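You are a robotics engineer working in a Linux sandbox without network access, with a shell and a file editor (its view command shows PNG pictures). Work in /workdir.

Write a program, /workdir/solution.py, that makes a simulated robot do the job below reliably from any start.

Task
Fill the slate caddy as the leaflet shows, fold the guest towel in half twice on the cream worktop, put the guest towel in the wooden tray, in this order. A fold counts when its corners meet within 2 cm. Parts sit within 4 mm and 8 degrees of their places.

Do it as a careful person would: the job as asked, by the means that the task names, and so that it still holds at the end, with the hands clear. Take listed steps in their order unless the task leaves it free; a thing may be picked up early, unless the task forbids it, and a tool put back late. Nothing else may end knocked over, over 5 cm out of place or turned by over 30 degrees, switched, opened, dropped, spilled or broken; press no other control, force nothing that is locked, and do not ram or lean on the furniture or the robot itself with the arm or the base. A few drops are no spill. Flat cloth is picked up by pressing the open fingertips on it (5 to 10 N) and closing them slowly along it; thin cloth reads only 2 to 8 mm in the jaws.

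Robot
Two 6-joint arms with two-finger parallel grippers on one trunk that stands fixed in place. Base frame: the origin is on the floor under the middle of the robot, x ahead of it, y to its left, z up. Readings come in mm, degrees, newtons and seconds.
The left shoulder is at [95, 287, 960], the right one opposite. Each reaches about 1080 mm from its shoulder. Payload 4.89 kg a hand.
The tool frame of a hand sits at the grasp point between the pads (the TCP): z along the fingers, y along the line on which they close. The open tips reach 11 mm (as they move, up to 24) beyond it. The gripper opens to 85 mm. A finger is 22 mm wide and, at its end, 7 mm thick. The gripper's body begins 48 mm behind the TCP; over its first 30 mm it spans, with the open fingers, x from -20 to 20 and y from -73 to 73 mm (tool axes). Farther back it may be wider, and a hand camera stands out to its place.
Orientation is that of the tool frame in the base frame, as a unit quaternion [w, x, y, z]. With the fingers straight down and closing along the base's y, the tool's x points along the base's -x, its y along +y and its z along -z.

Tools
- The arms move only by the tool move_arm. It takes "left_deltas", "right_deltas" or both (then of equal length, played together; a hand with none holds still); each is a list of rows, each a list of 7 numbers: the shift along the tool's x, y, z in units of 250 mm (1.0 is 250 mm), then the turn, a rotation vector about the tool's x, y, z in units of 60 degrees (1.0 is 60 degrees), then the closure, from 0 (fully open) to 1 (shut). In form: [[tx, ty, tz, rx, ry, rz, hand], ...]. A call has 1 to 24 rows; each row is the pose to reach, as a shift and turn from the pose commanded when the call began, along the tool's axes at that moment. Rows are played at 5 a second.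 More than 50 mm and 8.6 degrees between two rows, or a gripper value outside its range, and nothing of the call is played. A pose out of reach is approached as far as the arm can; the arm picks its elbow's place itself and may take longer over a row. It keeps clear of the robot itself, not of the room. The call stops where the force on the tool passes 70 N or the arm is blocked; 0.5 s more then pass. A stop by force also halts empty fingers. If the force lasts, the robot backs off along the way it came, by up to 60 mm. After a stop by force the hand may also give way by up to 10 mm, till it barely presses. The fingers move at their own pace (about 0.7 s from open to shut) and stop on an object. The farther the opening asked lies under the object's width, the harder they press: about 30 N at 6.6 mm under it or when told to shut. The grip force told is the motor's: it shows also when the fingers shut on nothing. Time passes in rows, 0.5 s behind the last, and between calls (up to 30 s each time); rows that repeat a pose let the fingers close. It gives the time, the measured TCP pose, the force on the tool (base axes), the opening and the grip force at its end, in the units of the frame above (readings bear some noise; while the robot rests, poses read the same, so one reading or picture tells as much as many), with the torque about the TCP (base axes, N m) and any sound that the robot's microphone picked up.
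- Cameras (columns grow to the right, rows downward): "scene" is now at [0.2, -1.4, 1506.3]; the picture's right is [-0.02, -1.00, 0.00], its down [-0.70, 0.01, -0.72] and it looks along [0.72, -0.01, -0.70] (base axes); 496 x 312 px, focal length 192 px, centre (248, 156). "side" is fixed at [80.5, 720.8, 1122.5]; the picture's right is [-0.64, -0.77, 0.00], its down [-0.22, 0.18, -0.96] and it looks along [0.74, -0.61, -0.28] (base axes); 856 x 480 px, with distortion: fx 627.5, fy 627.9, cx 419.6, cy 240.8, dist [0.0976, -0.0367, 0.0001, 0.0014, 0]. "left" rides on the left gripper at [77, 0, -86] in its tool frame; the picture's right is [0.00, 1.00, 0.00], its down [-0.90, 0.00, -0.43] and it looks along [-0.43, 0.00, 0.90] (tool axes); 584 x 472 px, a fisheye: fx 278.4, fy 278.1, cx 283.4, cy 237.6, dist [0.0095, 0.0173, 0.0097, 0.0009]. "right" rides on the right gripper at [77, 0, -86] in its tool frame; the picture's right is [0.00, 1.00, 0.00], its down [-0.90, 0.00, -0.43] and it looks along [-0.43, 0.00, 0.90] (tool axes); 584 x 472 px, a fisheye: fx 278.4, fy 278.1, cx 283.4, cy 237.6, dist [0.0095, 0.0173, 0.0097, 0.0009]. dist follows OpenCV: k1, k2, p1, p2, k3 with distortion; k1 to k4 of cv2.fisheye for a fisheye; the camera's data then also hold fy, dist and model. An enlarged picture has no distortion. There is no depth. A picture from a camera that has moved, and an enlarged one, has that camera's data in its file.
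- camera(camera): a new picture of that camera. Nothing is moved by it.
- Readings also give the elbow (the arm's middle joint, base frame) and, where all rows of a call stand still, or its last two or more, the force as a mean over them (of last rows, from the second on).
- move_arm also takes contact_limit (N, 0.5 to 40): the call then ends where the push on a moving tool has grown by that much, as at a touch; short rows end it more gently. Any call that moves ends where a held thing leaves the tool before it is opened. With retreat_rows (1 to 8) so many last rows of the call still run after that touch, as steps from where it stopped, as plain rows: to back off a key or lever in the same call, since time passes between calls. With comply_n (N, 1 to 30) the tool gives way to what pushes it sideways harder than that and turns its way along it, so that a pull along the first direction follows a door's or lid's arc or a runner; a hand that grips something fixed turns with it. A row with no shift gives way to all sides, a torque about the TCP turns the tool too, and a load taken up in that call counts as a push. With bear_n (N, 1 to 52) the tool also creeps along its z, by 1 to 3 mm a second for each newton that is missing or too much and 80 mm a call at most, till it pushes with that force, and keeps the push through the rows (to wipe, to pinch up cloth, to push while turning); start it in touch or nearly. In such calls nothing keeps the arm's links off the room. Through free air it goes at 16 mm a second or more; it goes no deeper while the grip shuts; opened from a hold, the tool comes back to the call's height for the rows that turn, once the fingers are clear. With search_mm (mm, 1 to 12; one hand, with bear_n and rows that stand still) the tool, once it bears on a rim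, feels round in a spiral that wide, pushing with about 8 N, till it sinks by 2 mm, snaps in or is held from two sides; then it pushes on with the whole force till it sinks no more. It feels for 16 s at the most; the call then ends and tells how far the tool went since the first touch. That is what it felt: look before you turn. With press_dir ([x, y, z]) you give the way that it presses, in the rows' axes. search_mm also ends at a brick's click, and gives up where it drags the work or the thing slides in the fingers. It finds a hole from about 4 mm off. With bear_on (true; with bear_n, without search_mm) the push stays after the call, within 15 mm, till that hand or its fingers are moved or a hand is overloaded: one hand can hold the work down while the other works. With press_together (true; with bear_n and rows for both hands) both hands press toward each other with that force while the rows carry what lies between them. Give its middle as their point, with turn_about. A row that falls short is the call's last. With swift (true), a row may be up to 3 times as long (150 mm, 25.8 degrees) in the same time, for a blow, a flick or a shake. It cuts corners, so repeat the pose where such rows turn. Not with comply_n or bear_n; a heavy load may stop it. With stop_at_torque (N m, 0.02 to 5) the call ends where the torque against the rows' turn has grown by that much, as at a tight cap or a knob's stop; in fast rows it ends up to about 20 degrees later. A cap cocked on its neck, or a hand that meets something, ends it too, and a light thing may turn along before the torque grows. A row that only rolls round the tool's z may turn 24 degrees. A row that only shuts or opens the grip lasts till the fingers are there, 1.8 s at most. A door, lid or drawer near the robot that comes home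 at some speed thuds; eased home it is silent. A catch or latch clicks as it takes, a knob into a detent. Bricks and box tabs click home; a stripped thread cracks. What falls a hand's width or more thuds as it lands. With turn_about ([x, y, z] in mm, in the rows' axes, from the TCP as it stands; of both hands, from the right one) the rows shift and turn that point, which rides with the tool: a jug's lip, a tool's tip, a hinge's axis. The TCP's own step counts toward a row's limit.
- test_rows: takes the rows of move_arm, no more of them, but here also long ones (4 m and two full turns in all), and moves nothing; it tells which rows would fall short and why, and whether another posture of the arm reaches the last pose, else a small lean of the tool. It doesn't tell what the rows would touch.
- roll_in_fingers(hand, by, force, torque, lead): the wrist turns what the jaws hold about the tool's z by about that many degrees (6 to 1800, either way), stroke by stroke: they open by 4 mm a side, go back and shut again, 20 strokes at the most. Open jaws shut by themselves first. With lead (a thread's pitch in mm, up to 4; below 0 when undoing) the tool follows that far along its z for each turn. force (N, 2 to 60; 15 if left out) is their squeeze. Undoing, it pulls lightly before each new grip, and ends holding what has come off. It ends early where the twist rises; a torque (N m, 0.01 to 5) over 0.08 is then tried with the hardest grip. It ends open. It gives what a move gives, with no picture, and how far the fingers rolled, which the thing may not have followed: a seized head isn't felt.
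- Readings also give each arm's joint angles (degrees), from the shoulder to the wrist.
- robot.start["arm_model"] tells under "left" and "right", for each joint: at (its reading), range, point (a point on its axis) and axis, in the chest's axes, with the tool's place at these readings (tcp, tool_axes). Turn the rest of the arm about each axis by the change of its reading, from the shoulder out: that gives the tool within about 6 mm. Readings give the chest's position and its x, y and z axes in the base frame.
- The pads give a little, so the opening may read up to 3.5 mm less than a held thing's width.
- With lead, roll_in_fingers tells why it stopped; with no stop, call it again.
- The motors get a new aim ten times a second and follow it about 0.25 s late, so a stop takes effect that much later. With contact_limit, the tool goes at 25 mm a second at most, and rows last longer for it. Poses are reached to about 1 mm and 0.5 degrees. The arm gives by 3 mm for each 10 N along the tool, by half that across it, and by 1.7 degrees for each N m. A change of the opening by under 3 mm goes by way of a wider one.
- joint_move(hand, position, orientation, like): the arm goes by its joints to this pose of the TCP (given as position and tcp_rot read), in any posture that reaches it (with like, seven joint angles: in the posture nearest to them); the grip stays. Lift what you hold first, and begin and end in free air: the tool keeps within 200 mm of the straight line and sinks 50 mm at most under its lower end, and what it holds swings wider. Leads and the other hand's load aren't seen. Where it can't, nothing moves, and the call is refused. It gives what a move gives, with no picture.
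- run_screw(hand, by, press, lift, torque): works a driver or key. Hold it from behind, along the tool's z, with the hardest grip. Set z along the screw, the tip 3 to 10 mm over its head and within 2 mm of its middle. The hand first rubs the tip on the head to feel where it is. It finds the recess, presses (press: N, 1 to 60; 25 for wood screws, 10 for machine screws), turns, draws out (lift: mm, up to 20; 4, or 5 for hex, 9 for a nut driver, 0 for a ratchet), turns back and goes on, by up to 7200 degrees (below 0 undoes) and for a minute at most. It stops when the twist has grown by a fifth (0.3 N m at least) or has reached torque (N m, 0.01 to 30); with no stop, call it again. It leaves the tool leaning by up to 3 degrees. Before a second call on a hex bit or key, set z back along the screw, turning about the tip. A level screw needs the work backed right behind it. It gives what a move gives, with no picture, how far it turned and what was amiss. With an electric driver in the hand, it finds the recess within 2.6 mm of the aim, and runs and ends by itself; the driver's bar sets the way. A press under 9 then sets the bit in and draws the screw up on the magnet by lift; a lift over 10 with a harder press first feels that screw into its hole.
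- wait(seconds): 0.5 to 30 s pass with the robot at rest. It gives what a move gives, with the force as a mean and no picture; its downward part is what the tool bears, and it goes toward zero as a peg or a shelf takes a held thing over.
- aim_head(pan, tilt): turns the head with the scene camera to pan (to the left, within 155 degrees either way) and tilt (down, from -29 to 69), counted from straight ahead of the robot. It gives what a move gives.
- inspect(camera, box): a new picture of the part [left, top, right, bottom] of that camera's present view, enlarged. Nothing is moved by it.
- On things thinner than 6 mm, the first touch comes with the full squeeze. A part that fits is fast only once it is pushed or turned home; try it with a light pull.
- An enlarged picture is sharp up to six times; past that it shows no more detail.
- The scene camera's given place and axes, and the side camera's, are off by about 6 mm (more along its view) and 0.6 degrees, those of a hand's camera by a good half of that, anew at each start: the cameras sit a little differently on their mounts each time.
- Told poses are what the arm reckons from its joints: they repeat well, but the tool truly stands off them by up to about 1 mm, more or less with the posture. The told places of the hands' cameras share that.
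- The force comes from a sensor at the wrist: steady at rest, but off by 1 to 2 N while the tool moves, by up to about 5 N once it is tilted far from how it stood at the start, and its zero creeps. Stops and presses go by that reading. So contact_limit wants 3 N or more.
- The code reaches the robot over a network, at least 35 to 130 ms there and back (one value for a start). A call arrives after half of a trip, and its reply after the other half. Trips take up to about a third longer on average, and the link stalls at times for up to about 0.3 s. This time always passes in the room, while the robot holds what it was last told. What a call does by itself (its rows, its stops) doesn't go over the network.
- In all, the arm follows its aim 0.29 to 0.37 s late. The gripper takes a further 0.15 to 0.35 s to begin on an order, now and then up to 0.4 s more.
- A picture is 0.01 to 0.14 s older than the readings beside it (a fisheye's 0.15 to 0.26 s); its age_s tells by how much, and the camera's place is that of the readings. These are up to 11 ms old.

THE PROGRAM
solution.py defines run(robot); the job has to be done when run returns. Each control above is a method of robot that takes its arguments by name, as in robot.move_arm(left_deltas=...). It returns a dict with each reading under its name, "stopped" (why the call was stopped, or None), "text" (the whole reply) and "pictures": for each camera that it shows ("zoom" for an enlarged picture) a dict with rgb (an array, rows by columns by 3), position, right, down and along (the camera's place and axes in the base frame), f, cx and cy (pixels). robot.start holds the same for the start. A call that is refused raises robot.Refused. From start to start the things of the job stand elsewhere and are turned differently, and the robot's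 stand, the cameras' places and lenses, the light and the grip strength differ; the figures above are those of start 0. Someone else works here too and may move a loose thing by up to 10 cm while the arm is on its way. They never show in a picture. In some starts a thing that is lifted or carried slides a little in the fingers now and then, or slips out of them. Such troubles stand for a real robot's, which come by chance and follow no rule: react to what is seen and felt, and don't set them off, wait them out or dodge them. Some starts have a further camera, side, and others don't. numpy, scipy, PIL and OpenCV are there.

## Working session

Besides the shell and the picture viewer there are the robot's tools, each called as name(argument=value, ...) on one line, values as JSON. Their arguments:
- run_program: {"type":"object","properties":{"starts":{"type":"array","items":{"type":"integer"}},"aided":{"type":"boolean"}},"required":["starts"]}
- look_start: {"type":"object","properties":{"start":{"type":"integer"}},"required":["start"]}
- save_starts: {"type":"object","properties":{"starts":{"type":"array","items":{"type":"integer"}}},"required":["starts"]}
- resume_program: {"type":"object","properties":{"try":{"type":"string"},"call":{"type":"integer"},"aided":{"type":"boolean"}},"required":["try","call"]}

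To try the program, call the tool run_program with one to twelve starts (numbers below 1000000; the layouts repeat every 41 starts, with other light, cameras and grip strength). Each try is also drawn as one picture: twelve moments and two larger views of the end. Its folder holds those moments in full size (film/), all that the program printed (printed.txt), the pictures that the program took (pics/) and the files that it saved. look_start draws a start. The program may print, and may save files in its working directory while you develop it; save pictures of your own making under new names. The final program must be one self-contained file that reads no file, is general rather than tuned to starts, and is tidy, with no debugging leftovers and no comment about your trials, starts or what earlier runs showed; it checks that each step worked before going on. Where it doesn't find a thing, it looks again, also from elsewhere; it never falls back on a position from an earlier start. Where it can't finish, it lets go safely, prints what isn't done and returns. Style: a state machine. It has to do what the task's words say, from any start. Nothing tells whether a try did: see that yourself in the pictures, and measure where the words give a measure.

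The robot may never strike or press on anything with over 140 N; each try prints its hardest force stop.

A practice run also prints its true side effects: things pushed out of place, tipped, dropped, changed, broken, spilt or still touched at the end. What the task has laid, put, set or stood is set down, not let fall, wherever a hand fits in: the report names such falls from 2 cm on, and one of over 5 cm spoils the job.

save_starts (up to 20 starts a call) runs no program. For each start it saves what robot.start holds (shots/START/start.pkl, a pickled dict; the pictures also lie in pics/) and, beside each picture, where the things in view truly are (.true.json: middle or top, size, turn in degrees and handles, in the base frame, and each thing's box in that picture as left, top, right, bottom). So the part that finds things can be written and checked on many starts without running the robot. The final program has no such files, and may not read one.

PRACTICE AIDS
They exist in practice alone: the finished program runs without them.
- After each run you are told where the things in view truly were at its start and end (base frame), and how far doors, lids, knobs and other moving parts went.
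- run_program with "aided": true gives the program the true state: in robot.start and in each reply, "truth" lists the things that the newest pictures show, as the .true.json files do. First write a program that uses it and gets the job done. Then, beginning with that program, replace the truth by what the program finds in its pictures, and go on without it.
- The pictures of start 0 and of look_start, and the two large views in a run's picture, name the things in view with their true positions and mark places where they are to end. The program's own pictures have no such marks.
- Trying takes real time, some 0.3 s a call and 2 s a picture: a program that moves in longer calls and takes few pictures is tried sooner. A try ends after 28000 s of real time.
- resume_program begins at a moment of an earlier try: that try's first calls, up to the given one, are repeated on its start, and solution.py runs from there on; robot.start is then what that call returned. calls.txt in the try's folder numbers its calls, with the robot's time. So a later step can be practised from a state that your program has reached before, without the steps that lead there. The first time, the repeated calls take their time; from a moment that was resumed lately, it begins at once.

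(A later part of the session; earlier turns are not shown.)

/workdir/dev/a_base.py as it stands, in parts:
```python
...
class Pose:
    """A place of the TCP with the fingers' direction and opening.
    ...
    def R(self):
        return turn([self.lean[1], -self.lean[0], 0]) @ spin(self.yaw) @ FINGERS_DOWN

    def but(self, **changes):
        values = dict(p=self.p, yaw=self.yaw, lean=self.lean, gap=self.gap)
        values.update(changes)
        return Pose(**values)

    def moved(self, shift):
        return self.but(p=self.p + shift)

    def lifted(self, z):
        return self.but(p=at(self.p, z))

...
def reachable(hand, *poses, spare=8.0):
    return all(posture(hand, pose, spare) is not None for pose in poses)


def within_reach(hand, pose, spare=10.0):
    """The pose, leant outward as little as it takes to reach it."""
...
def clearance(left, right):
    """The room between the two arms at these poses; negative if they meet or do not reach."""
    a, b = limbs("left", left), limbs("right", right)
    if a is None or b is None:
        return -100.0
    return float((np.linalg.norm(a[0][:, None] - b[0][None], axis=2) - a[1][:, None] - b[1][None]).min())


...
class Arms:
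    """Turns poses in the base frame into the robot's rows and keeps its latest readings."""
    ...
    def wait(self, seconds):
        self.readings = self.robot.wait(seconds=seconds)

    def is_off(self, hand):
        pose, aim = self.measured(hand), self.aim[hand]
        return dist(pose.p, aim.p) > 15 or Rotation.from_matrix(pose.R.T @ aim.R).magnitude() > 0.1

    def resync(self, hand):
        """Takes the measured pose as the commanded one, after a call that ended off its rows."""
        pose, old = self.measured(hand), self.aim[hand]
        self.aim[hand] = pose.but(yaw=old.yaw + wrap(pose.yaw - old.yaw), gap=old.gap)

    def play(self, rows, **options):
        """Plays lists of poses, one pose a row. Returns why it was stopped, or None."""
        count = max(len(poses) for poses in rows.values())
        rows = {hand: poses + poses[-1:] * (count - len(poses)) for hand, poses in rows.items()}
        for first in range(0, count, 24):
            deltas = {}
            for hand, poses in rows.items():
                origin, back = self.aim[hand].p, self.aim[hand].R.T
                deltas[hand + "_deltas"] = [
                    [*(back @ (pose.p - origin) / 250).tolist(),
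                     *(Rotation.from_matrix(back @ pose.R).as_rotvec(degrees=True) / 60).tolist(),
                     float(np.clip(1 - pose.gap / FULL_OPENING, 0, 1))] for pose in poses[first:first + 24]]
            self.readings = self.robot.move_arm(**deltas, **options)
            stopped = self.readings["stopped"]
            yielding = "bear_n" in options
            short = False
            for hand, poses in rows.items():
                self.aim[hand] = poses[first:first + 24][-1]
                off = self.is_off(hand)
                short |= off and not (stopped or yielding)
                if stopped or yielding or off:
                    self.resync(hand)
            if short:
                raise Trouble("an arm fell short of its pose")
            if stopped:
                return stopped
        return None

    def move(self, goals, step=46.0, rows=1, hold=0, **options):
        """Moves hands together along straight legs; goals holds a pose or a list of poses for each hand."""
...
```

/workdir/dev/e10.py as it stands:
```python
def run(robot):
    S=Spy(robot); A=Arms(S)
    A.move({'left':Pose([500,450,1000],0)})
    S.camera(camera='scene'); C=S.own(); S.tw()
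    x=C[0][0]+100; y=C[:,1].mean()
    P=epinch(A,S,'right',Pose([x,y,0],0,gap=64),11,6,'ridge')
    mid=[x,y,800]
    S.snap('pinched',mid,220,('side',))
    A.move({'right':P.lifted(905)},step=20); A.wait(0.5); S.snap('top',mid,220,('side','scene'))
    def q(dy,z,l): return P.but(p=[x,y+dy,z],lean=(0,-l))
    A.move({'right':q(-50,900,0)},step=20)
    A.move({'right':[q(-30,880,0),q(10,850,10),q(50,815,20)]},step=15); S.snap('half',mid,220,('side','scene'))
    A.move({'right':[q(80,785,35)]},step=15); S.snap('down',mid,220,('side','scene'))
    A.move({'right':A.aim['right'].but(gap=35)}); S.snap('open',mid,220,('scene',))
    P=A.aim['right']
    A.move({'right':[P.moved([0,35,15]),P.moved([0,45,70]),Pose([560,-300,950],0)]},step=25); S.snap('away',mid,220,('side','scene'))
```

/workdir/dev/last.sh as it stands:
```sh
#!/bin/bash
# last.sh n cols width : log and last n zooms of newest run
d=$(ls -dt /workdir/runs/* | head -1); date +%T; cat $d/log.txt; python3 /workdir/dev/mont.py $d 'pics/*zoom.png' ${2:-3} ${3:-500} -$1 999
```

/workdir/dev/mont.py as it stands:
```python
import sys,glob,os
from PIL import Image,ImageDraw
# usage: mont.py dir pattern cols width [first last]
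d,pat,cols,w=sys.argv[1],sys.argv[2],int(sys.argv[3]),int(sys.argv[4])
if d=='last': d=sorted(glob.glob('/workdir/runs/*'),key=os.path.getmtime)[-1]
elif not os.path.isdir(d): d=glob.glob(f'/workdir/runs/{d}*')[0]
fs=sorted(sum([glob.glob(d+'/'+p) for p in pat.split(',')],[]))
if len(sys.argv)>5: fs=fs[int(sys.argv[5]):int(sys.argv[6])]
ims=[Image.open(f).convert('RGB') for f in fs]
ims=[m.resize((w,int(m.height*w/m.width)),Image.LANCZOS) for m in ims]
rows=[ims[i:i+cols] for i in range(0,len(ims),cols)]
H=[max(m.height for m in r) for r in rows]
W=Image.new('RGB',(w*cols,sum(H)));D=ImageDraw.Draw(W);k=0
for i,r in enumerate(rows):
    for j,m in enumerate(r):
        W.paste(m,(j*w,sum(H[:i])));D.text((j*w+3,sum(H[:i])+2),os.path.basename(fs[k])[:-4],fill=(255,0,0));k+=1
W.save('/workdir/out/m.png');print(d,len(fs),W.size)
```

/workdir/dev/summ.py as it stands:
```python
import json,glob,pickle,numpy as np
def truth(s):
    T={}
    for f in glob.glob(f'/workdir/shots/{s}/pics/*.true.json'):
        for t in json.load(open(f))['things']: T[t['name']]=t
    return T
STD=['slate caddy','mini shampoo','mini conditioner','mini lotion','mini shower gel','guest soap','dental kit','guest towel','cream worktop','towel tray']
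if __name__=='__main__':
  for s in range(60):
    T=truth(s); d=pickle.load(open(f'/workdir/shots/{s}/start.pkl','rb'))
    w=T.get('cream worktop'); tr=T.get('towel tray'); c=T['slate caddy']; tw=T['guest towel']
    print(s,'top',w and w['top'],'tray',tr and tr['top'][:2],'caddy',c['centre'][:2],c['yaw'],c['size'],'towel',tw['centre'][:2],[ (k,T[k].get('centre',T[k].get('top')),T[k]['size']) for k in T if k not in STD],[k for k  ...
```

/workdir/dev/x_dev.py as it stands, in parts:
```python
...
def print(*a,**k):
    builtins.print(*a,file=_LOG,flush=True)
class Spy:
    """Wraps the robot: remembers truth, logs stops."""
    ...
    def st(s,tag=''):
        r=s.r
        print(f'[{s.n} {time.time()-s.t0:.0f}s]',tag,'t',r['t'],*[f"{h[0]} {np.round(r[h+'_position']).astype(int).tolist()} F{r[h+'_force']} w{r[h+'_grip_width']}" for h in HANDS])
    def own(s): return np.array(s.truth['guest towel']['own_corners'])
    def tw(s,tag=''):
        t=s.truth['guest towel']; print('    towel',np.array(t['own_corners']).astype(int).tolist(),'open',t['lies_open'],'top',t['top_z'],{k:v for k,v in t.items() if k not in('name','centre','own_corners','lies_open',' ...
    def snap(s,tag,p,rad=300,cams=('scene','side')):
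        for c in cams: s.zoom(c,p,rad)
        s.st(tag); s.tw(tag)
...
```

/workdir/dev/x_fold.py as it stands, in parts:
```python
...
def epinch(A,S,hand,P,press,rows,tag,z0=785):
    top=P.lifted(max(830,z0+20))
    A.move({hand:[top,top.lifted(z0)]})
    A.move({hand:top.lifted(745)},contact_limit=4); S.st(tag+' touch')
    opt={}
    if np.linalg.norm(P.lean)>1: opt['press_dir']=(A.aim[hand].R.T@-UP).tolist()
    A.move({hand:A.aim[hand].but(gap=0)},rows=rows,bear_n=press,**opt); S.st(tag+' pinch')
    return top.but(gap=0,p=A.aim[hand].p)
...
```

View /workdir/out/m.png

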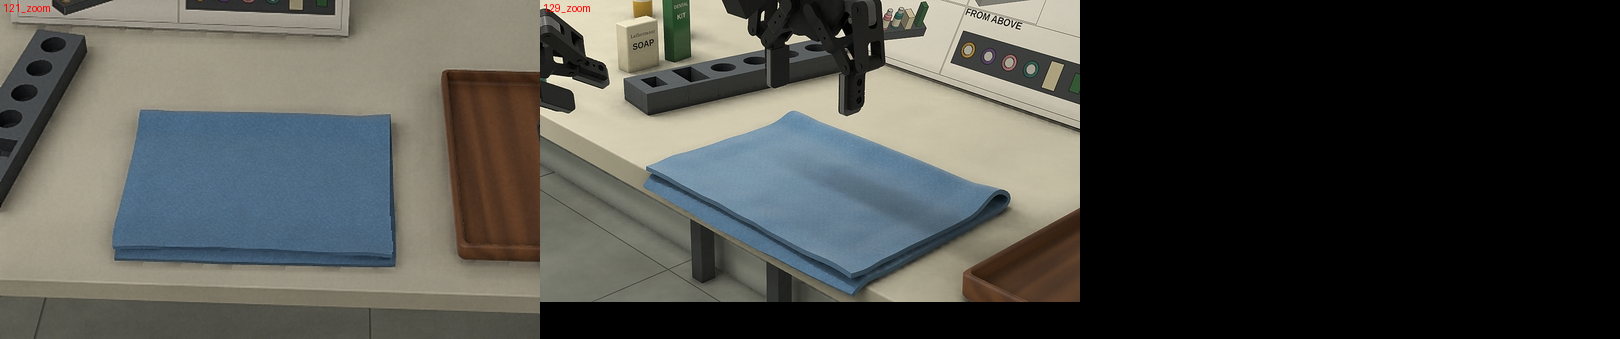

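```bash
cd /workdir && cat > dev/e12.py <<'EOF'
def run(robot):
    S=Spy(robot); A=Arms(S); X=605; near,far='right','left'
    S.camera(camera='scene'); C=S.own(); S.tw()
    x=C[:,0].mean(); y=C[:,1].mean()
    P=Pose([x+100,y,830],0,gap=85)
    A.move({far:[P,P.lifted(768)],near:Pose([X-90,y-150,850],45,(60,0),gap=40)})
    A.move({far:A.aim[far]},rows=4,bear_n=4)
    A.move({far:A.aim[far].moved([X-31-x,0,0])},step=12,bear_n=4)
    A.move({far:[A.aim[far].lifted(850),Pose([x+140,y+120,850],0,gap=44)]})
    mid=[x+50,y,780]
    S.camera(camera='scene'); S.tw(); C=S.own(); x=C[:,0].mean(); y=C[0][1]
    F=within_reach(far,Pose([x+186,y-15,770],0,(0,-3),gap=44)); N=Pose([X-28,y-14,743],90,(90,0),gap=44)
    print(reachable(near,N),clearance(F,N))
    A.move({near:[N.moved([-60,0,0]),N]})
    N=N.but(gap=0); A.move({near:N}); S.snap('clamp',N.p,100,('side',))
    F=epinch(A,S,far,F,10,5,'far',790)
    S.snap('pinched',mid,220,('side','scene')); C=S.own(); yr=C[3][1]
    def arc(angles):
        out={near:[],far:[]}
        for a in np.radians(angles):
            ye=yr+14; r=(N.p[1]-ye)/2
            out[near].append(N.but(p=[N.p[0],ye+r+r*np.cos(a),743+100*np.sin(a)+20*a/np.pi],yaw=90-np.degrees(a)))
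            ye=yr+32; r=(F.p[1]-ye)/2
            out[far].append(F.but(p=[F.p[0],ye+r+r*np.cos(a),775+85*np.sin(a)+25*a/np.pi],lean=(0,0)))
        return out
    A.move(arc([20,45,70,90]),step=20); S.snap('top',mid,220,('side',))
    A.move(arc([110,135,160,180]),step=20); S.snap('down',mid,220,('side','scene')); S.camera(camera=near)
    A.move({far:A.aim[far].but(gap=36)})
    A.move({far:[A.aim[far].moved([0,-20,10]),A.aim[far].moved([0,-35,60]),A.aim[far].moved([0,-35,140]),Pose([700,400,980],0)]},step=25)
    A.move({near:A.aim[near].but(gap=22)}); S.snap('open',mid,220,('side',))
    A.move({near:A.aim[near].moved([-60,0,0])},step=20)
    S.snap('away',mid,220,('side','scene'))
EOF
cat dev/a_base.py dev/x_dev.py dev/x_fold.py dev/e12.py > solution.py
```

```text
(no output)
```

resume_program(try="011_start16", call=101, aided=true)

```text
start 16: the program ran to its end; ended at 155 s after 30 calls; force stops 0; side effects: none; picture: runs/019_start16/film.png
truly, at the start (base frame, mm): slate caddy middle [816.0, 335.0, 753.0], turned 81.0 degrees; mini shampoo middle [894.0, 641.0, 780.0], turned 41.0 degrees; mini conditioner middle [876.0, 531.0, 780.0], turned 113.0 degrees; mini lotion middle [700.0, 623.0, 780.0], turned -11.0 degrees; mini shower gel middle [620.0, 466.0, 780.0], turned -97.0 degrees; guest soap middle [764.0, 466.0, 770.0], turned 0.0 degrees; dental kit middle [820.0, 461.0, 782.0], turned -173.0 degrees; guest towel middle [773.0, 53.0, 762.0], its own corners [[802.0, 131.0, 743.0], [725.0, 24.0, 743.0], [711.0, -58.0, 746.0], [847.0, 100.0, 744.0]], 26% lying open; cream worktop top [955.0, 100.0, 740.0], turned -90.0 degrees; towel tray top [770.0, -235.0, 746.0], turned -90.0 degrees
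truly, at the end (base frame, mm): slate caddy middle [816.0, 335.0, 753.0], turned 81.0 degrees; mini shampoo middle [894.0, 641.0, 780.0], turned 41.0 degrees; mini conditioner middle [876.0, 531.0, 780.0], turned 113.0 degrees; mini lotion middle [700.0, 623.0, 780.0], turned -11.0 degrees; mini shower gel middle [620.0, 466.0, 780.0], turned -97.0 degrees; guest soap middle [764.0, 466.0, 770.0], turned 0.0 degrees; dental kit middle [820.0, 461.0, 782.0], turned -173.0 degrees; guest towel middle [731.0, 9.0, 756.0], its own corners [[720.0, 120.0, 743.0], [741.0, 92.0, 750.0], [617.0, -60.0, 751.0], [613.0, -64.0, 743.0]], 29% lying open; cream worktop top [955.0, 100.0, 740.0], turned -90.0 degrees; towel tray top [770.0, -235.0, 746.0], turned -90.0 degrees; wooden tray middle [770.0, -235.0, 751.0], turned -90.0 degrees
```

```bash
cd /workdir && dev/last.sh 9 3 540
```

```text
18:44:42
    towel [[621, 196, 743], [630, 198, 750], [629, -75, 752], [625, -79, 743]] open 0.52 top 761.0 
    towel [[606, 196, 743], [615, 198, 750], [615, -77, 751], [611, -81, 743]] open 0.51 top 761.0 
True 121.76509954562087
[10 29s] clamp t 128.6 l [765, 180, 850] F[0.0, 0.0, 0.1] w44.5 r [572, 182, 742] F[-8.0, 1.0, -1.4] w0.0
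    towel [[606, 196, 743], [615, 198, 750], [615, -77, 751], [611, -81, 743]] open 0.51 top 761.0 
[12 38s] far touch t 131.7 l [797, 182, 768] F[-1.3, 0.0, 2.7] w44.5 r [572, 182, 742] F[2.9, 2.0, 1.6] w0.0
[13 56s] far pinch t 135.5 l [798, 180, 770] F[-1.7, -0.2, 11.0] w10.8 r [571, 182, 742] F[3.4, 1.9, 1.8] w0.0
[16 60s] pinched t 135.5 l [798, 180, 770] F[-1.7, -0.2, 11.0] w10.8 r [571, 182, 742] F[3.4, 1.9, 1.8] w0.0
    towel [[619, 203, 743], [624, 204, 750], [620, -71, 751], [616, -75, 743]] open 0.49 top 765.0 
[18 79s] top t 139.2 l [798, 69, 866] F[-0.3, 0.8, 0.0] w10.1 r [572, 61, 852] F[3.4, 2.3, 1.9] w0.0
    towel [[695, 185, 743], [716, 169, 748], [617, -62, 751], [613, -66, 743]] open 0.39 top 856.0 
[21 99s] down t 142.9 l [798, -42, 794] F[0.3, 0.5, 1.6] w10.1 r [573, -61, 762] F[3.3, 1.7, 1.9] w0.0
    towel [[721, 120, 743], [741, 92, 751], [617, -60, 751], [613, -64, 743]] open 0.29 top 788.0 
[27 127s] open t 153.5 l [698, 399, 977] F[-0.3, -0.5, 0.6] w85.1 r [573, -61, 762] F[3.8, 2.4, 2.0] w22.0
    towel [[720, 120, 743], [741, 92, 750], [617, -60, 751], [613, -64, 743]] open 0.29 top 789.0 
[30 130s] away t 154.9 l [698, 399, 977] F[-0.3, 0.0, 0.9] w85.1 r [512, -60, 762] F[3.9, 2.3, 1.7] w22.0
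    towel [[720, 120, 743], [741, 92, 750], [617, -60, 751], [613, -64, 743]] open 0.29 top 789.0 
/workdir/runs/019_start16 9 (1620, 1017)
```

View /workdir/out/m.png

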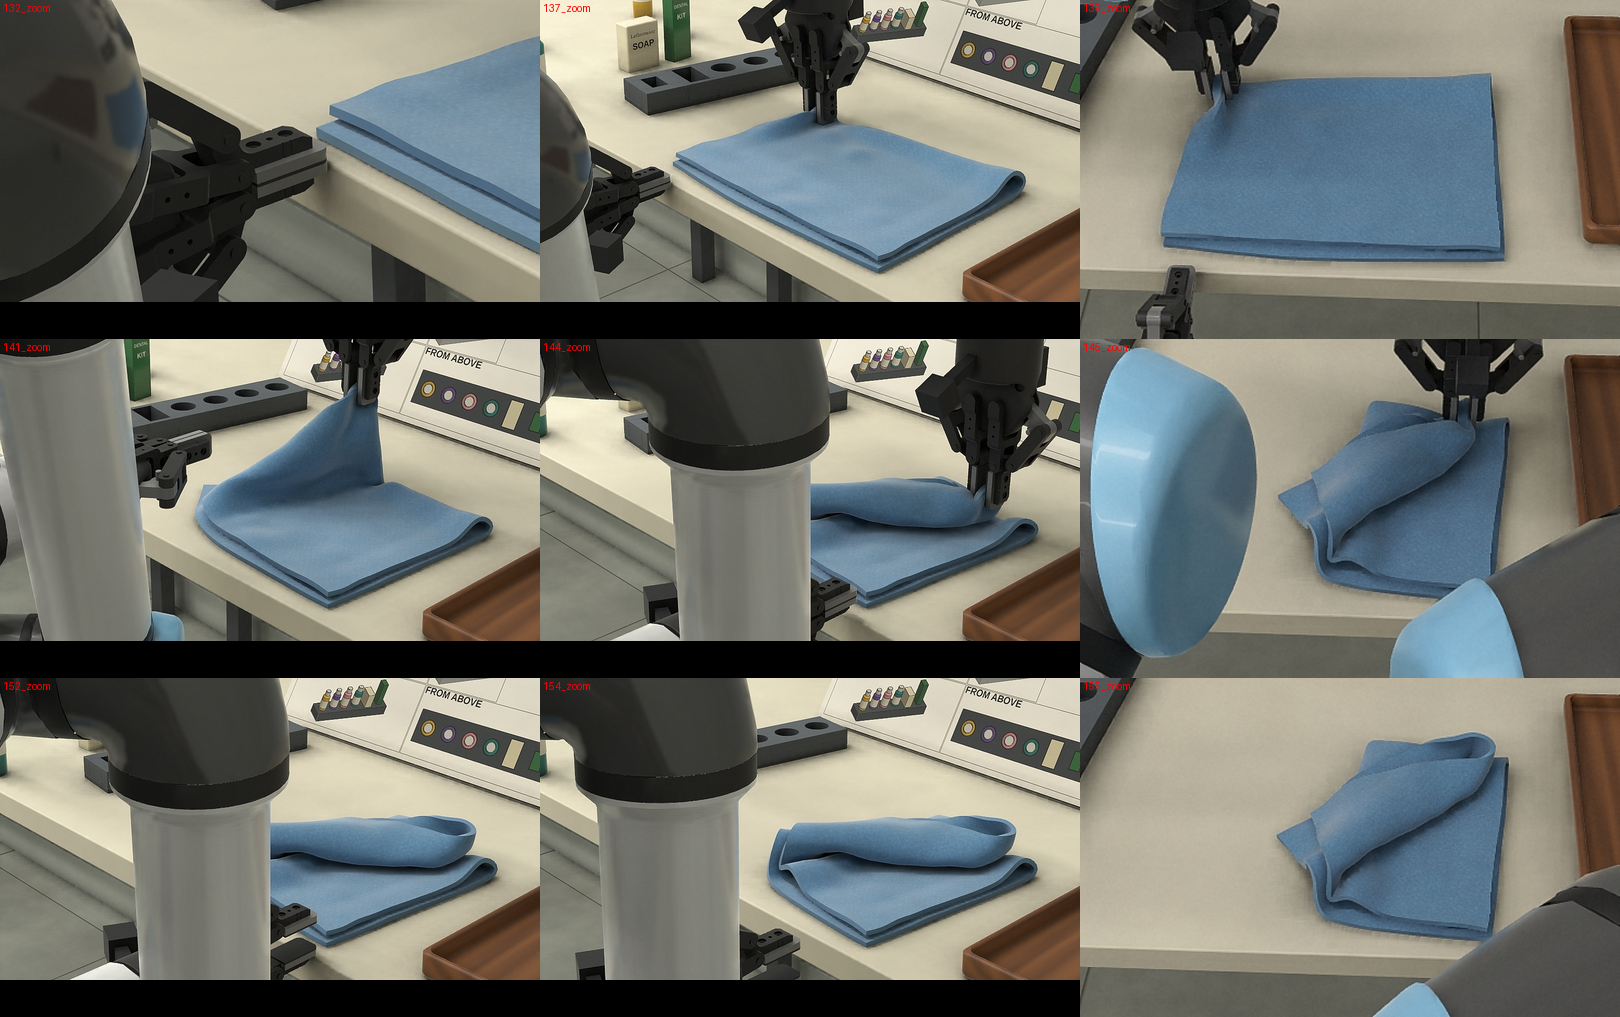

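```bash
cd /workdir && python3 - <<'EOF'
s=open('dev/a_base.py').read()
s=s.replace('''                off = self.is_off(hand)
                short |= off and not (stopped or yielding)
                if stopped or yielding or off:
                    self.resync(hand)
''','''                short |= self.is_off(hand) and not (stopped or yielding)
                self.resync(hand)
''')
s=s.replace("Takes the measured pose as the commanded one, after a call that ended off its rows.","Takes the measured pose as the one from which the next rows count.")
open('dev/a_base.py','w').write(s)
s=open('dev/e12.py').read()
s=s.replace("""    A.move({far:A.aim[far]},rows=4,bear_n=4)
    A.move({far:A.aim[far].moved([X-31-x,0,0])},step=12,bear_n=4)
""","""    A.move({far:P.lifted(745)},contact_limit=5); S.st('touch')
    for i in range(2):
        A.move({far:A.aim[far].moved([X-24-x,0,0])},step=12,bear_n=6); S.camera(camera='scene'); x=S.own()[:,0].mean(); S.st('slid'); S.tw()
        if x<X-21: break
""")
open('dev/e12.py','w').write(s)
EOF
cat dev/a_base.py dev/x_dev.py dev/x_fold.py dev/e12.py > solution.py
```

```text
(no output)
```

resume_program(try="011_start16", call=101, aided=true)

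```text
start 16: the program ran to its end; ended at 155 s after 33 calls; force stops 1, the hardest at 70 N; side effects: none; picture: runs/020_start16/film.png
truly, at the start (base frame, mm): slate caddy middle [816.0, 335.0, 753.0], turned 81.0 degrees; mini shampoo middle [894.0, 641.0, 780.0], turned 41.0 degrees; mini conditioner middle [876.0, 531.0, 780.0], turned 113.0 degrees; mini lotion middle [700.0, 623.0, 780.0], turned -11.0 degrees; mini shower gel middle [620.0, 466.0, 780.0], turned -97.0 degrees; guest soap middle [764.0, 466.0, 770.0], turned 0.0 degrees; dental kit middle [820.0, 461.0, 782.0], turned -173.0 degrees; guest towel middle [773.0, 53.0, 762.0], its own corners [[802.0, 131.0, 743.0], [725.0, 24.0, 743.0], [711.0, -58.0, 746.0], [847.0, 100.0, 744.0]], 26% lying open; cream worktop top [955.0, 100.0, 740.0], turned -90.0 degrees; towel tray top [770.0, -235.0, 746.0], turned -90.0 degrees
truly, at the end (base frame, mm): slate caddy middle [816.0, 335.0, 753.0], turned 81.0 degrees; mini shampoo middle [894.0, 641.0, 780.0], turned 41.0 degrees; mini conditioner middle [876.0, 531.0, 780.0], turned 113.0 degrees; mini lotion middle [700.0, 623.0, 780.0], turned -11.0 degrees; mini shower gel middle [620.0, 466.0, 780.0], turned -97.0 degrees; guest soap middle [764.0, 466.0, 770.0], turned 0.0 degrees; dental kit middle [820.0, 461.0, 782.0], turned -173.0 degrees; guest towel middle [682.0, -23.0, 754.0], its own corners [[574.0, -80.0, 755.0], [579.0, -76.0, 750.0], [587.0, -69.0, 748.0], [583.0, -73.0, 741.0]], 28% lying open; cream worktop top [955.0, 100.0, 740.0], turned -90.0 degrees; towel tray top [770.0, -235.0, 746.0], turned -90.0 degrees; wooden tray middle [770.0, -235.0, 751.0], turned -90.0 degrees
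```

```bash
cd /workdir && dev/last.sh 9 3 540
```

```text
18:49:08
    towel [[621, 196, 743], [630, 198, 750], [629, -75, 752], [625, -79, 743]] open 0.52 top 761.0 
[3 10s] touch t 119.8 l [727, 60, 759] F[0.3, 0.7, 3.2] w85.1 r [515, -90, 850] F[2.7, 2.4, 0.9] w39.6
[5 18s] slid t 121.3 l [682, 60, 759] F[2.4, 0.3, 4.8] w85.1 r [515, -90, 850] F[2.2, 2.1, 0.7] w39.6
    towel [[580, 197, 737], [588, 199, 751], [587, -75, 752], [583, -79, 739]] open 0.52 top 762.0 
[7 22s] slid t 122.3 l [679, 60, 758] F[2.7, 0.5, 6.2] w85.1 r [515, -90, 850] F[2.2, 2.6, 0.6] w39.6
    towel [[580, 197, 733], [585, 199, 750], [584, -75, 752], [581, -79, 736]] open 0.52 top 762.0 
    towel [[579, 197, 732], [585, 199, 750], [583, -75, 751], [581, -79, 735]] open 0.52 top 762.0 
True 97.74499589644958
  STOP 11 stopped in row 1 (right hand): the force on the tool passed its limit at 70 N (the readings are from after the stop); the commanded pose is now the measured one
[13 38s] clamp t 128.7 l [721, 179, 847] F[-0.3, 0.3, 0.5] w44.5 r [571, 184, 742] F[3.4, 1.3, 9.4] w4.9
    towel [[579, 197, 741], [584, 199, 743], [583, -75, 751], [581, -79, 735]] open 0.52 top 762.0 
[15 52s] far touch t 132.0 l [768, 182, 768] F[-0.3, 0.6, 2.8] w44.5 r [571, 184, 743] F[4.6, 1.3, 5.0] w4.3
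[16 76s] far pinch t 136.0 l [767, 181, 770] F[-7.8, -0.9, 13.0] w5.9 r [571, 184, 743] F[6.1, 1.3, 4.4] w4.3
[19 79s] pinched t 136.0 l [767, 181, 770] F[-7.8, -0.9, 13.0] w5.9 r [571, 184, 743] F[6.1, 1.3, 4.4] w4.3
    towel [[579, 198, 742], [584, 199, 744], [590, -72, 752], [586, -77, 742]] open 0.49 top 766.0 
[21 101s] top t 139.7 l [767, 68, 867] F[-3.0, 1.2, 0.3] w5.6 r [578, 59, 852] F[5.7, 2.2, 1.2] w4.3
    towel [[585, 60, 868], [591, 58, 866], [590, -69, 752], [586, -74, 742]] open 0.29 top 869.0 
[24 122s] down t 143.2 l [767, -45, 799] F[-3.3, 0.8, 1.4] w5.6 r [577, -62, 762] F[6.7, 2.8, 3.3] w4.3
    towel [[585, -80, 764], [590, -74, 762], [590, -69, 744], [587, -74, 739]] open 0.23 top 789.0 
[30 175s] open t 153.2 l [699, 400, 981] F[-0.3, -0.2, 0.1] w85.1 r [576, -62, 763] F[2.6, 1.9, 4.8] w22.3
    towel [[577, -80, 764], [582, -75, 759], [590, -69, 741], [587, -73, 737]] open 0.28 top 780.0 
[33 182s] away t 154.6 l [699, 400, 981] F[-0.7, 0.0, 0.4] w85.1 r [517, -62, 763] F[3.4, 2.3, 1.6] w22.3
    towel [[574, -80, 755], [579, -76, 750], [587, -69, 748], [583, -73, 741]] open 0.28 top 777.0 
/workdir/runs/020_start16 9 (1620, 1017)
```

View /workdir/out/m.png

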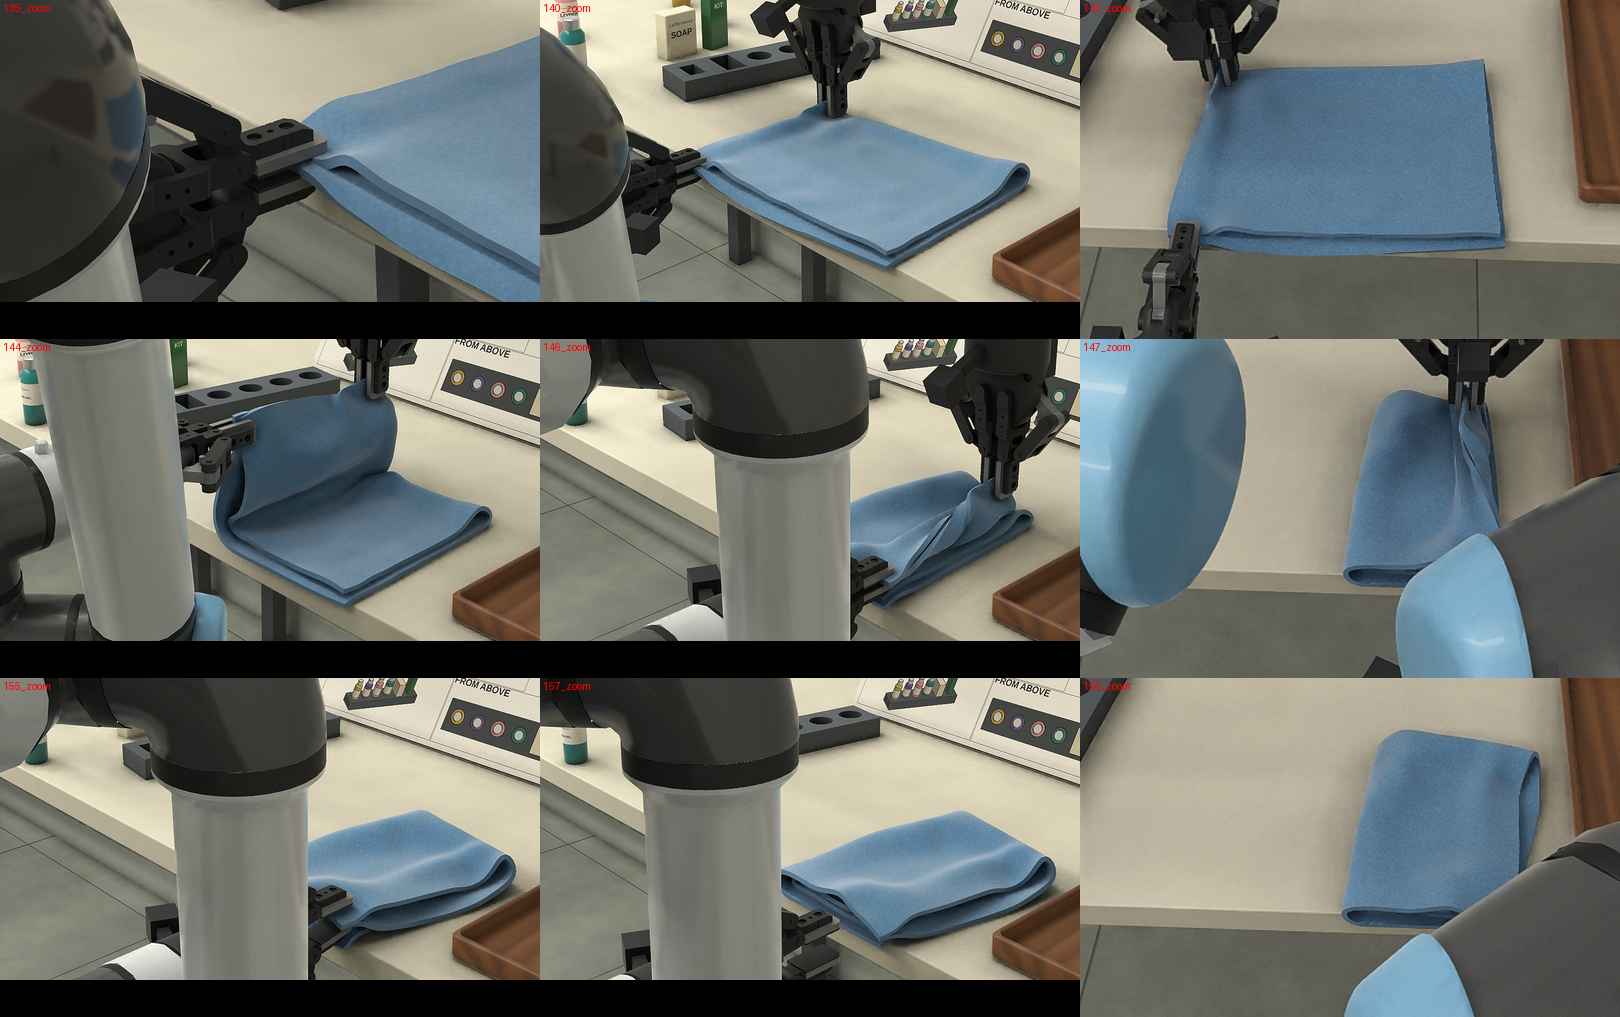

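```bash
cd /workdir
tail -3 runs/020_start16/calls.txt; python3 - <<'EOF'
import sys; sys.path.insert(0,'dev')
from summ import truth
T=truth(16)
for k in ('cream worktop','towel tray'): print(T[k])
EOF
cat > dev/e14.py <<'EOF'
def run(robot):
    S=Spy(robot); A=Arms(S); X=605; h='right'; tray=np.array([770,-235.])
    S.camera(camera='scene'); C=S.own(); S.tw()
    y=C[:,1].mean()+50
    N=Pose([X-50,y+130,728],-90,(90,0),gap=0)
    A.move({h:[N.moved([-30,-130,30]),N]}); A.move({h:N.moved([40,0,0])},contact_limit=4); S.st('edge'); xe=A.aim[h].p[0]
    N=Pose([xe-3,y,750],-90,(90,0),gap=60)
    A.move({h:[N.moved([-50,130,0]),N.moved([-50,0,0]),N]})
    N=N.but(gap=0); A.move({h:N}); S.snap('clamp',N.p,130,('side',))
    mid=[X+100,y,850]
    def q(x,yy,z,l): return N.but(p=[x,yy,z],lean=(l,0))
    A.move({h:[q(xe,y,780,80),q(xe+25,y,850,60)]},step=20); S.snap('lift',mid,220,('side',))
    A.move({h:[q(xe+90,y,920,35),q(xe+140,y,990,20)]},step=20); S.snap('hang',mid,250,('side','scene'))
    ty=tray[1]-15; mid=[tray[0],ty,820]
    A.move({h:q(tray[0]+110,ty,990,20)},step=25); A.wait(0.5)
    A.move({h:[q(tray[0]+90,ty,950,22),q(tray[0]+20,ty,900,30),q(tray[0]-45,ty,845,45)]},step=15); S.snap('half',mid,220,('side',))
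    A.move({h:[q(tray[0]-85,ty,800,52),q(tray[0]-103,ty,778,52)]},step=15); S.snap('down',mid,220,('side',))
    A.move({h:A.aim[h].but(gap=36)}); S.snap('open',mid,220,('side',))
    P=A.aim[h]; z=P.R[:,2]
    A.move({h:[P.moved(-z*50),Pose([500,-450,1000],0)]},step=25)
    S.snap('away',[tray[0],ty,760],200,('side','scene'))
EOF
cat dev/a_base.py dev/x_dev.py dev/x_fold.py dev/e14.py > solution.py
```

```text
132 154.6 s move_arm
133 154.6 s inspect
134 154.7 s inspect
{'name': 'cream worktop', 'top': [955.0, 100.0, 740.0], 'size': [1420.0, 700.0], 'yaw': -90.0}
{'name': 'towel tray', 'top': [770.0, -235.0, 746.0], 'size': [178.0, 258.0], 'yaw': -90.0}
```

resume_program(try="020_start16", call=134, aided=true)

```text
start 16: the program ran to its end; ended at 182 s after 24 calls; force stops 1, the hardest at 70 N; side effects: none; picture: runs/021_start16/film.png
truly, at the start (base frame, mm): slate caddy middle [816.0, 335.0, 753.0], turned 81.0 degrees; mini shampoo middle [894.0, 641.0, 780.0], turned 41.0 degrees; mini conditioner middle [876.0, 531.0, 780.0], turned 113.0 degrees; mini lotion middle [700.0, 623.0, 780.0], turned -11.0 degrees; mini shower gel middle [620.0, 466.0, 780.0], turned -97.0 degrees; guest soap middle [764.0, 466.0, 770.0], turned 0.0 degrees; dental kit middle [820.0, 461.0, 782.0], turned -173.0 degrees; guest towel middle [773.0, 53.0, 762.0], its own corners [[802.0, 131.0, 743.0], [725.0, 24.0, 743.0], [711.0, -58.0, 746.0], [847.0, 100.0, 744.0]], 26% lying open; cream worktop top [955.0, 100.0, 740.0], turned -90.0 degrees; towel tray top [770.0, -235.0, 746.0], turned -90.0 degrees
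truly, at the end (base frame, mm): slate caddy middle [816.0, 335.0, 753.0], turned 81.0 degrees; mini shampoo middle [894.0, 641.0, 780.0], turned 41.0 degrees; mini conditioner middle [876.0, 531.0, 780.0], turned 113.0 degrees; mini lotion middle [700.0, 623.0, 780.0], turned -11.0 degrees; mini shower gel middle [620.0, 466.0, 780.0], turned -97.0 degrees; guest soap middle [764.0, 466.0, 770.0], turned 0.0 degrees; dental kit middle [820.0, 461.0, 782.0], turned -173.0 degrees; guest towel middle [767.0, -243.0, 761.0], its own corners [[668.0, -306.0, 763.0], [683.0, -313.0, 751.0], [672.0, -290.0, 755.0], [662.0, -246.0, 749.0]], 27% lying open; cream worktop top [955.0, 100.0, 740.0], turned -90.0 degrees; towel tray top [763.0, -236.0, 746.0], turned -90.0 degrees; wooden tray middle [763.0, -236.0, 751.0], turned -90.0 degrees
```

```bash
cd /workdir && dev/last.sh 9 3 540
```

```text
18:56:17
    towel [[574, -80, 755], [579, -76, 750], [587, -69, 748], [583, -73, 741]] open 0.28 top 777.0 
[3 5s] edge t 157.9 l [699, 400, 981] F[0.1, 1.0, 0.1] w85.1 r [571, 106, 728] F[2.2, 2.1, 2.3] w0.0
[7 18s] clamp t 161.7 l [699, 400, 981] F[-0.1, 0.6, 0.4] w85.1 r [568, -25, 750] F[3.8, 2.4, 2.1] w7.6
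    towel [[572, -78, 759], [580, -76, 753], [588, -69, 749], [583, -72, 741]] open 0.28 top 777.0 
[9 32s] lift t 163.7 l [699, 400, 981] F[-0.3, 0.8, 0.6] w85.1 r [596, -25, 850] F[2.7, 2.6, -0.1] w7.2
    towel [[603, -75, 858], [607, -74, 847], [609, -68, 838], [592, -61, 822]] open 0.23 top 858.0 
[13 51s] hang t 166.5 l [699, 400, 981] F[0.2, 0.3, 0.3] w85.1 r [712, -24, 990] F[1.1, 1.1, -1.1] w6.8
    towel [[723, -78, 985], [719, -77, 972], [717, -67, 969], [699, -68, 973]] open 0.08 top 985.0 
[17 98s] half t 174.7 l [699, 400, 981] F[-0.2, 1.0, 0.8] w85.1 r [725, -251, 845] F[2.1, 2.6, 0.4] w6.8
    towel [[737, -305, 843], [739, -303, 824], [736, -292, 826], [711, -283, 818]] open 0.23 top 845.0 
[19 113s] down t 176.8 l [699, 400, 981] F[0.0, 1.0, 0.8] w85.1 r [668, -250, 779] F[4.3, 2.5, 4.3] w6.8
    towel [[676, -303, 777], [690, -300, 753], [684, -290, 757], [673, -247, 751]] open 0.26 top 791.0 
[21 122s] open t 178.4 l [699, 400, 981] F[0.2, 0.9, 1.3] w85.1 r [669, -250, 780] F[5.8, 2.6, 7.5] w35.3
    towel [[678, -303, 778], [691, -302, 750], [681, -290, 756], [669, -248, 747]] open 0.27 top 790.0 
[24 134s] away t 182.3 l [699, 400, 981] F[-0.3, 0.4, 0.8] w85.1 r [499, -449, 999] F[0.5, -0.2, -0.4] w85.1
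    towel [[668, -306, 763], [683, -313, 751], [672, -290, 755], [662, -246, 749]] open 0.27 top 790.0 
/workdir/runs/021_start16 9 (1620, 980)
```

View /workdir/out/m.png

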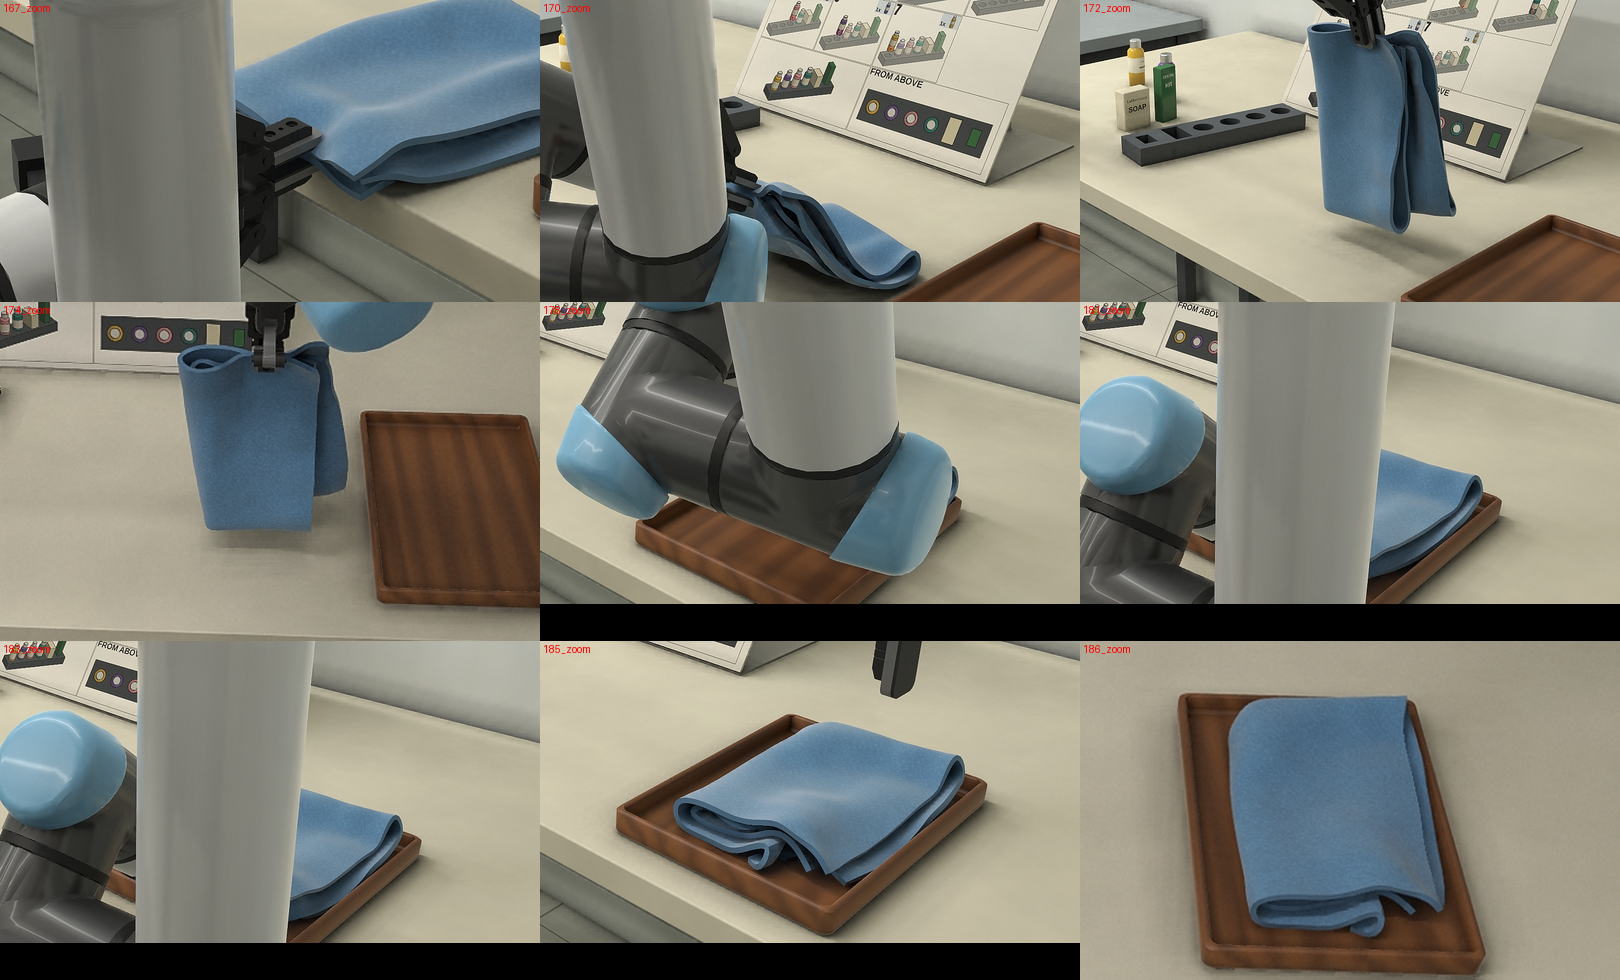

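```bash
cd /workdir
python3 - <<'EOF'
s=open('dev/e14.py').read()
s=s.replace("y=C[:,1].mean()+50","y=C[:,1].mean()+20").replace("ty=tray[1]-15","ty=tray[1]-46")
s=s.replace("""    A.move({h:[N.moved([-30,-130,30]),N]}); A.move({h:N.moved([40,0,0])},contact_limit=4); S.st('edge'); xe=A.aim[h].p[0]
""","    xe=571\n").replace("N.moved([-50,130,0]),","")
s=s.replace("S.snap('half',mid,220,('side',))","S.snap('half',mid,220,('scene',))").replace("S.snap('down',mid,220,('side',))","S.snap('down',mid,220,('scene',))").replace("S.snap('open',mid,220,('side',))","S.snap('open',mid,220,('scene',))")
s=s.replace("gap=36","gap=28")
open('dev/e14.py','w').write(s)
EOF
cat dev/a_base.py dev/x_dev.py dev/x_fold.py dev/e14.py > solution.py
```

```text
(no output)
```

resume_program(try="020_start16", call=134, aided=true)

```text
start 16: the program ran to its end; ended at 178 s after 22 calls; force stops 0; side effects: none; picture: runs/022_start16/film.png
truly, at the start (base frame, mm): slate caddy middle [816.0, 335.0, 753.0], turned 81.0 degrees; mini shampoo middle [894.0, 641.0, 780.0], turned 41.0 degrees; mini conditioner middle [876.0, 531.0, 780.0], turned 113.0 degrees; mini lotion middle [700.0, 623.0, 780.0], turned -11.0 degrees; mini shower gel middle [620.0, 466.0, 780.0], turned -97.0 degrees; guest soap middle [764.0, 466.0, 770.0], turned 0.0 degrees; dental kit middle [820.0, 461.0, 782.0], turned -173.0 degrees; guest towel middle [773.0, 53.0, 762.0], its own corners [[802.0, 131.0, 743.0], [725.0, 24.0, 743.0], [711.0, -58.0, 746.0], [847.0, 100.0, 744.0]], 26% lying open; cream worktop top [955.0, 100.0, 740.0], turned -90.0 degrees; towel tray top [770.0, -235.0, 746.0], turned -90.0 degrees
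truly, at the end (base frame, mm): slate caddy middle [816.0, 335.0, 753.0], turned 81.0 degrees; mini shampoo middle [894.0, 641.0, 780.0], turned 41.0 degrees; mini conditioner middle [876.0, 531.0, 780.0], turned 113.0 degrees; mini lotion middle [700.0, 623.0, 780.0], turned -11.0 degrees; mini shower gel middle [620.0, 466.0, 780.0], turned -97.0 degrees; guest soap middle [764.0, 466.0, 770.0], turned 0.0 degrees; dental kit middle [820.0, 461.0, 782.0], turned -173.0 degrees; guest towel middle [776.0, -257.0, 762.0], its own corners [[676.0, -308.0, 763.0], [679.0, -305.0, 758.0], [677.0, -295.0, 755.0], [662.0, -298.0, 749.0]], 26% lying open; cream worktop top [955.0, 100.0, 740.0], turned -90.0 degrees; towel tray top [770.0, -235.0, 746.0], turned -90.0 degrees; wooden tray middle [770.0, -235.0, 751.0], turned -90.0 degrees
```

```bash
cd /workdir && dev/last.sh 9 3 500
```

```text
18:59:23
    towel [[574, -80, 755], [579, -76, 750], [587, -69, 748], [583, -73, 741]] open 0.28 top 777.0 
[5 11s] clamp t 157.6 l [699, 400, 981] F[-0.2, 0.5, 0.6] w85.1 r [568, -54, 750] F[3.5, 2.3, 2.2] w7.9
    towel [[573, -78, 753], [580, -77, 750], [587, -69, 750], [584, -73, 747]] open 0.28 top 777.0 
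[7 23s] lift t 159.7 l [699, 400, 981] F[-0.1, 0.8, 0.2] w85.1 r [595, -55, 850] F[2.9, 2.6, 0.3] w7.6
    towel [[600, -79, 849], [606, -78, 843], [612, -69, 839], [606, -74, 840]] open 0.23 top 850.0 
[11 43s] hang t 162.5 l [699, 400, 981] F[0.3, 0.7, 0.7] w85.1 r [711, -55, 990] F[1.0, 1.3, -0.4] w7.2
    towel [[715, -78, 984], [717, -78, 973], [718, -69, 968], [713, -73, 977]] open 0.1 top 984.0 
[15 83s] half t 170.5 l [699, 400, 981] F[-0.3, 0.8, 0.7] w85.1 r [725, -281, 845] F[2.5, 2.4, 0.6] w7.2
    towel [[732, -306, 840], [739, -303, 830], [741, -295, 828], [732, -300, 834]] open 0.22 top 841.0 
[17 96s] down t 172.7 l [699, 400, 981] F[-0.2, 0.7, 0.9] w85.1 r [667, -281, 779] F[2.8, 3.0, 2.1] w7.2
    towel [[674, -305, 773], [683, -302, 766], [686, -295, 764], [676, -300, 769]] open 0.25 top 803.0 
[19 105s] open t 174.2 l [699, 400, 981] F[-0.2, 1.0, 0.7] w85.1 r [667, -281, 778] F[2.4, 2.9, 0.9] w28.1
    towel [[676, -307, 770], [679, -303, 764], [682, -295, 759], [670, -299, 761]] open 0.26 top 803.0 
[22 115s] away t 178.2 l [699, 400, 981] F[0.2, 1.0, 0.9] w85.1 r [499, -450, 1000] F[0.3, 0.4, -0.5] w85.1
    towel [[676, -308, 763], [679, -305, 758], [677, -295, 755], [662, -298, 749]] open 0.26 top 802.0 
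/workdir/runs/022_start16 9 (1500, 907)
```

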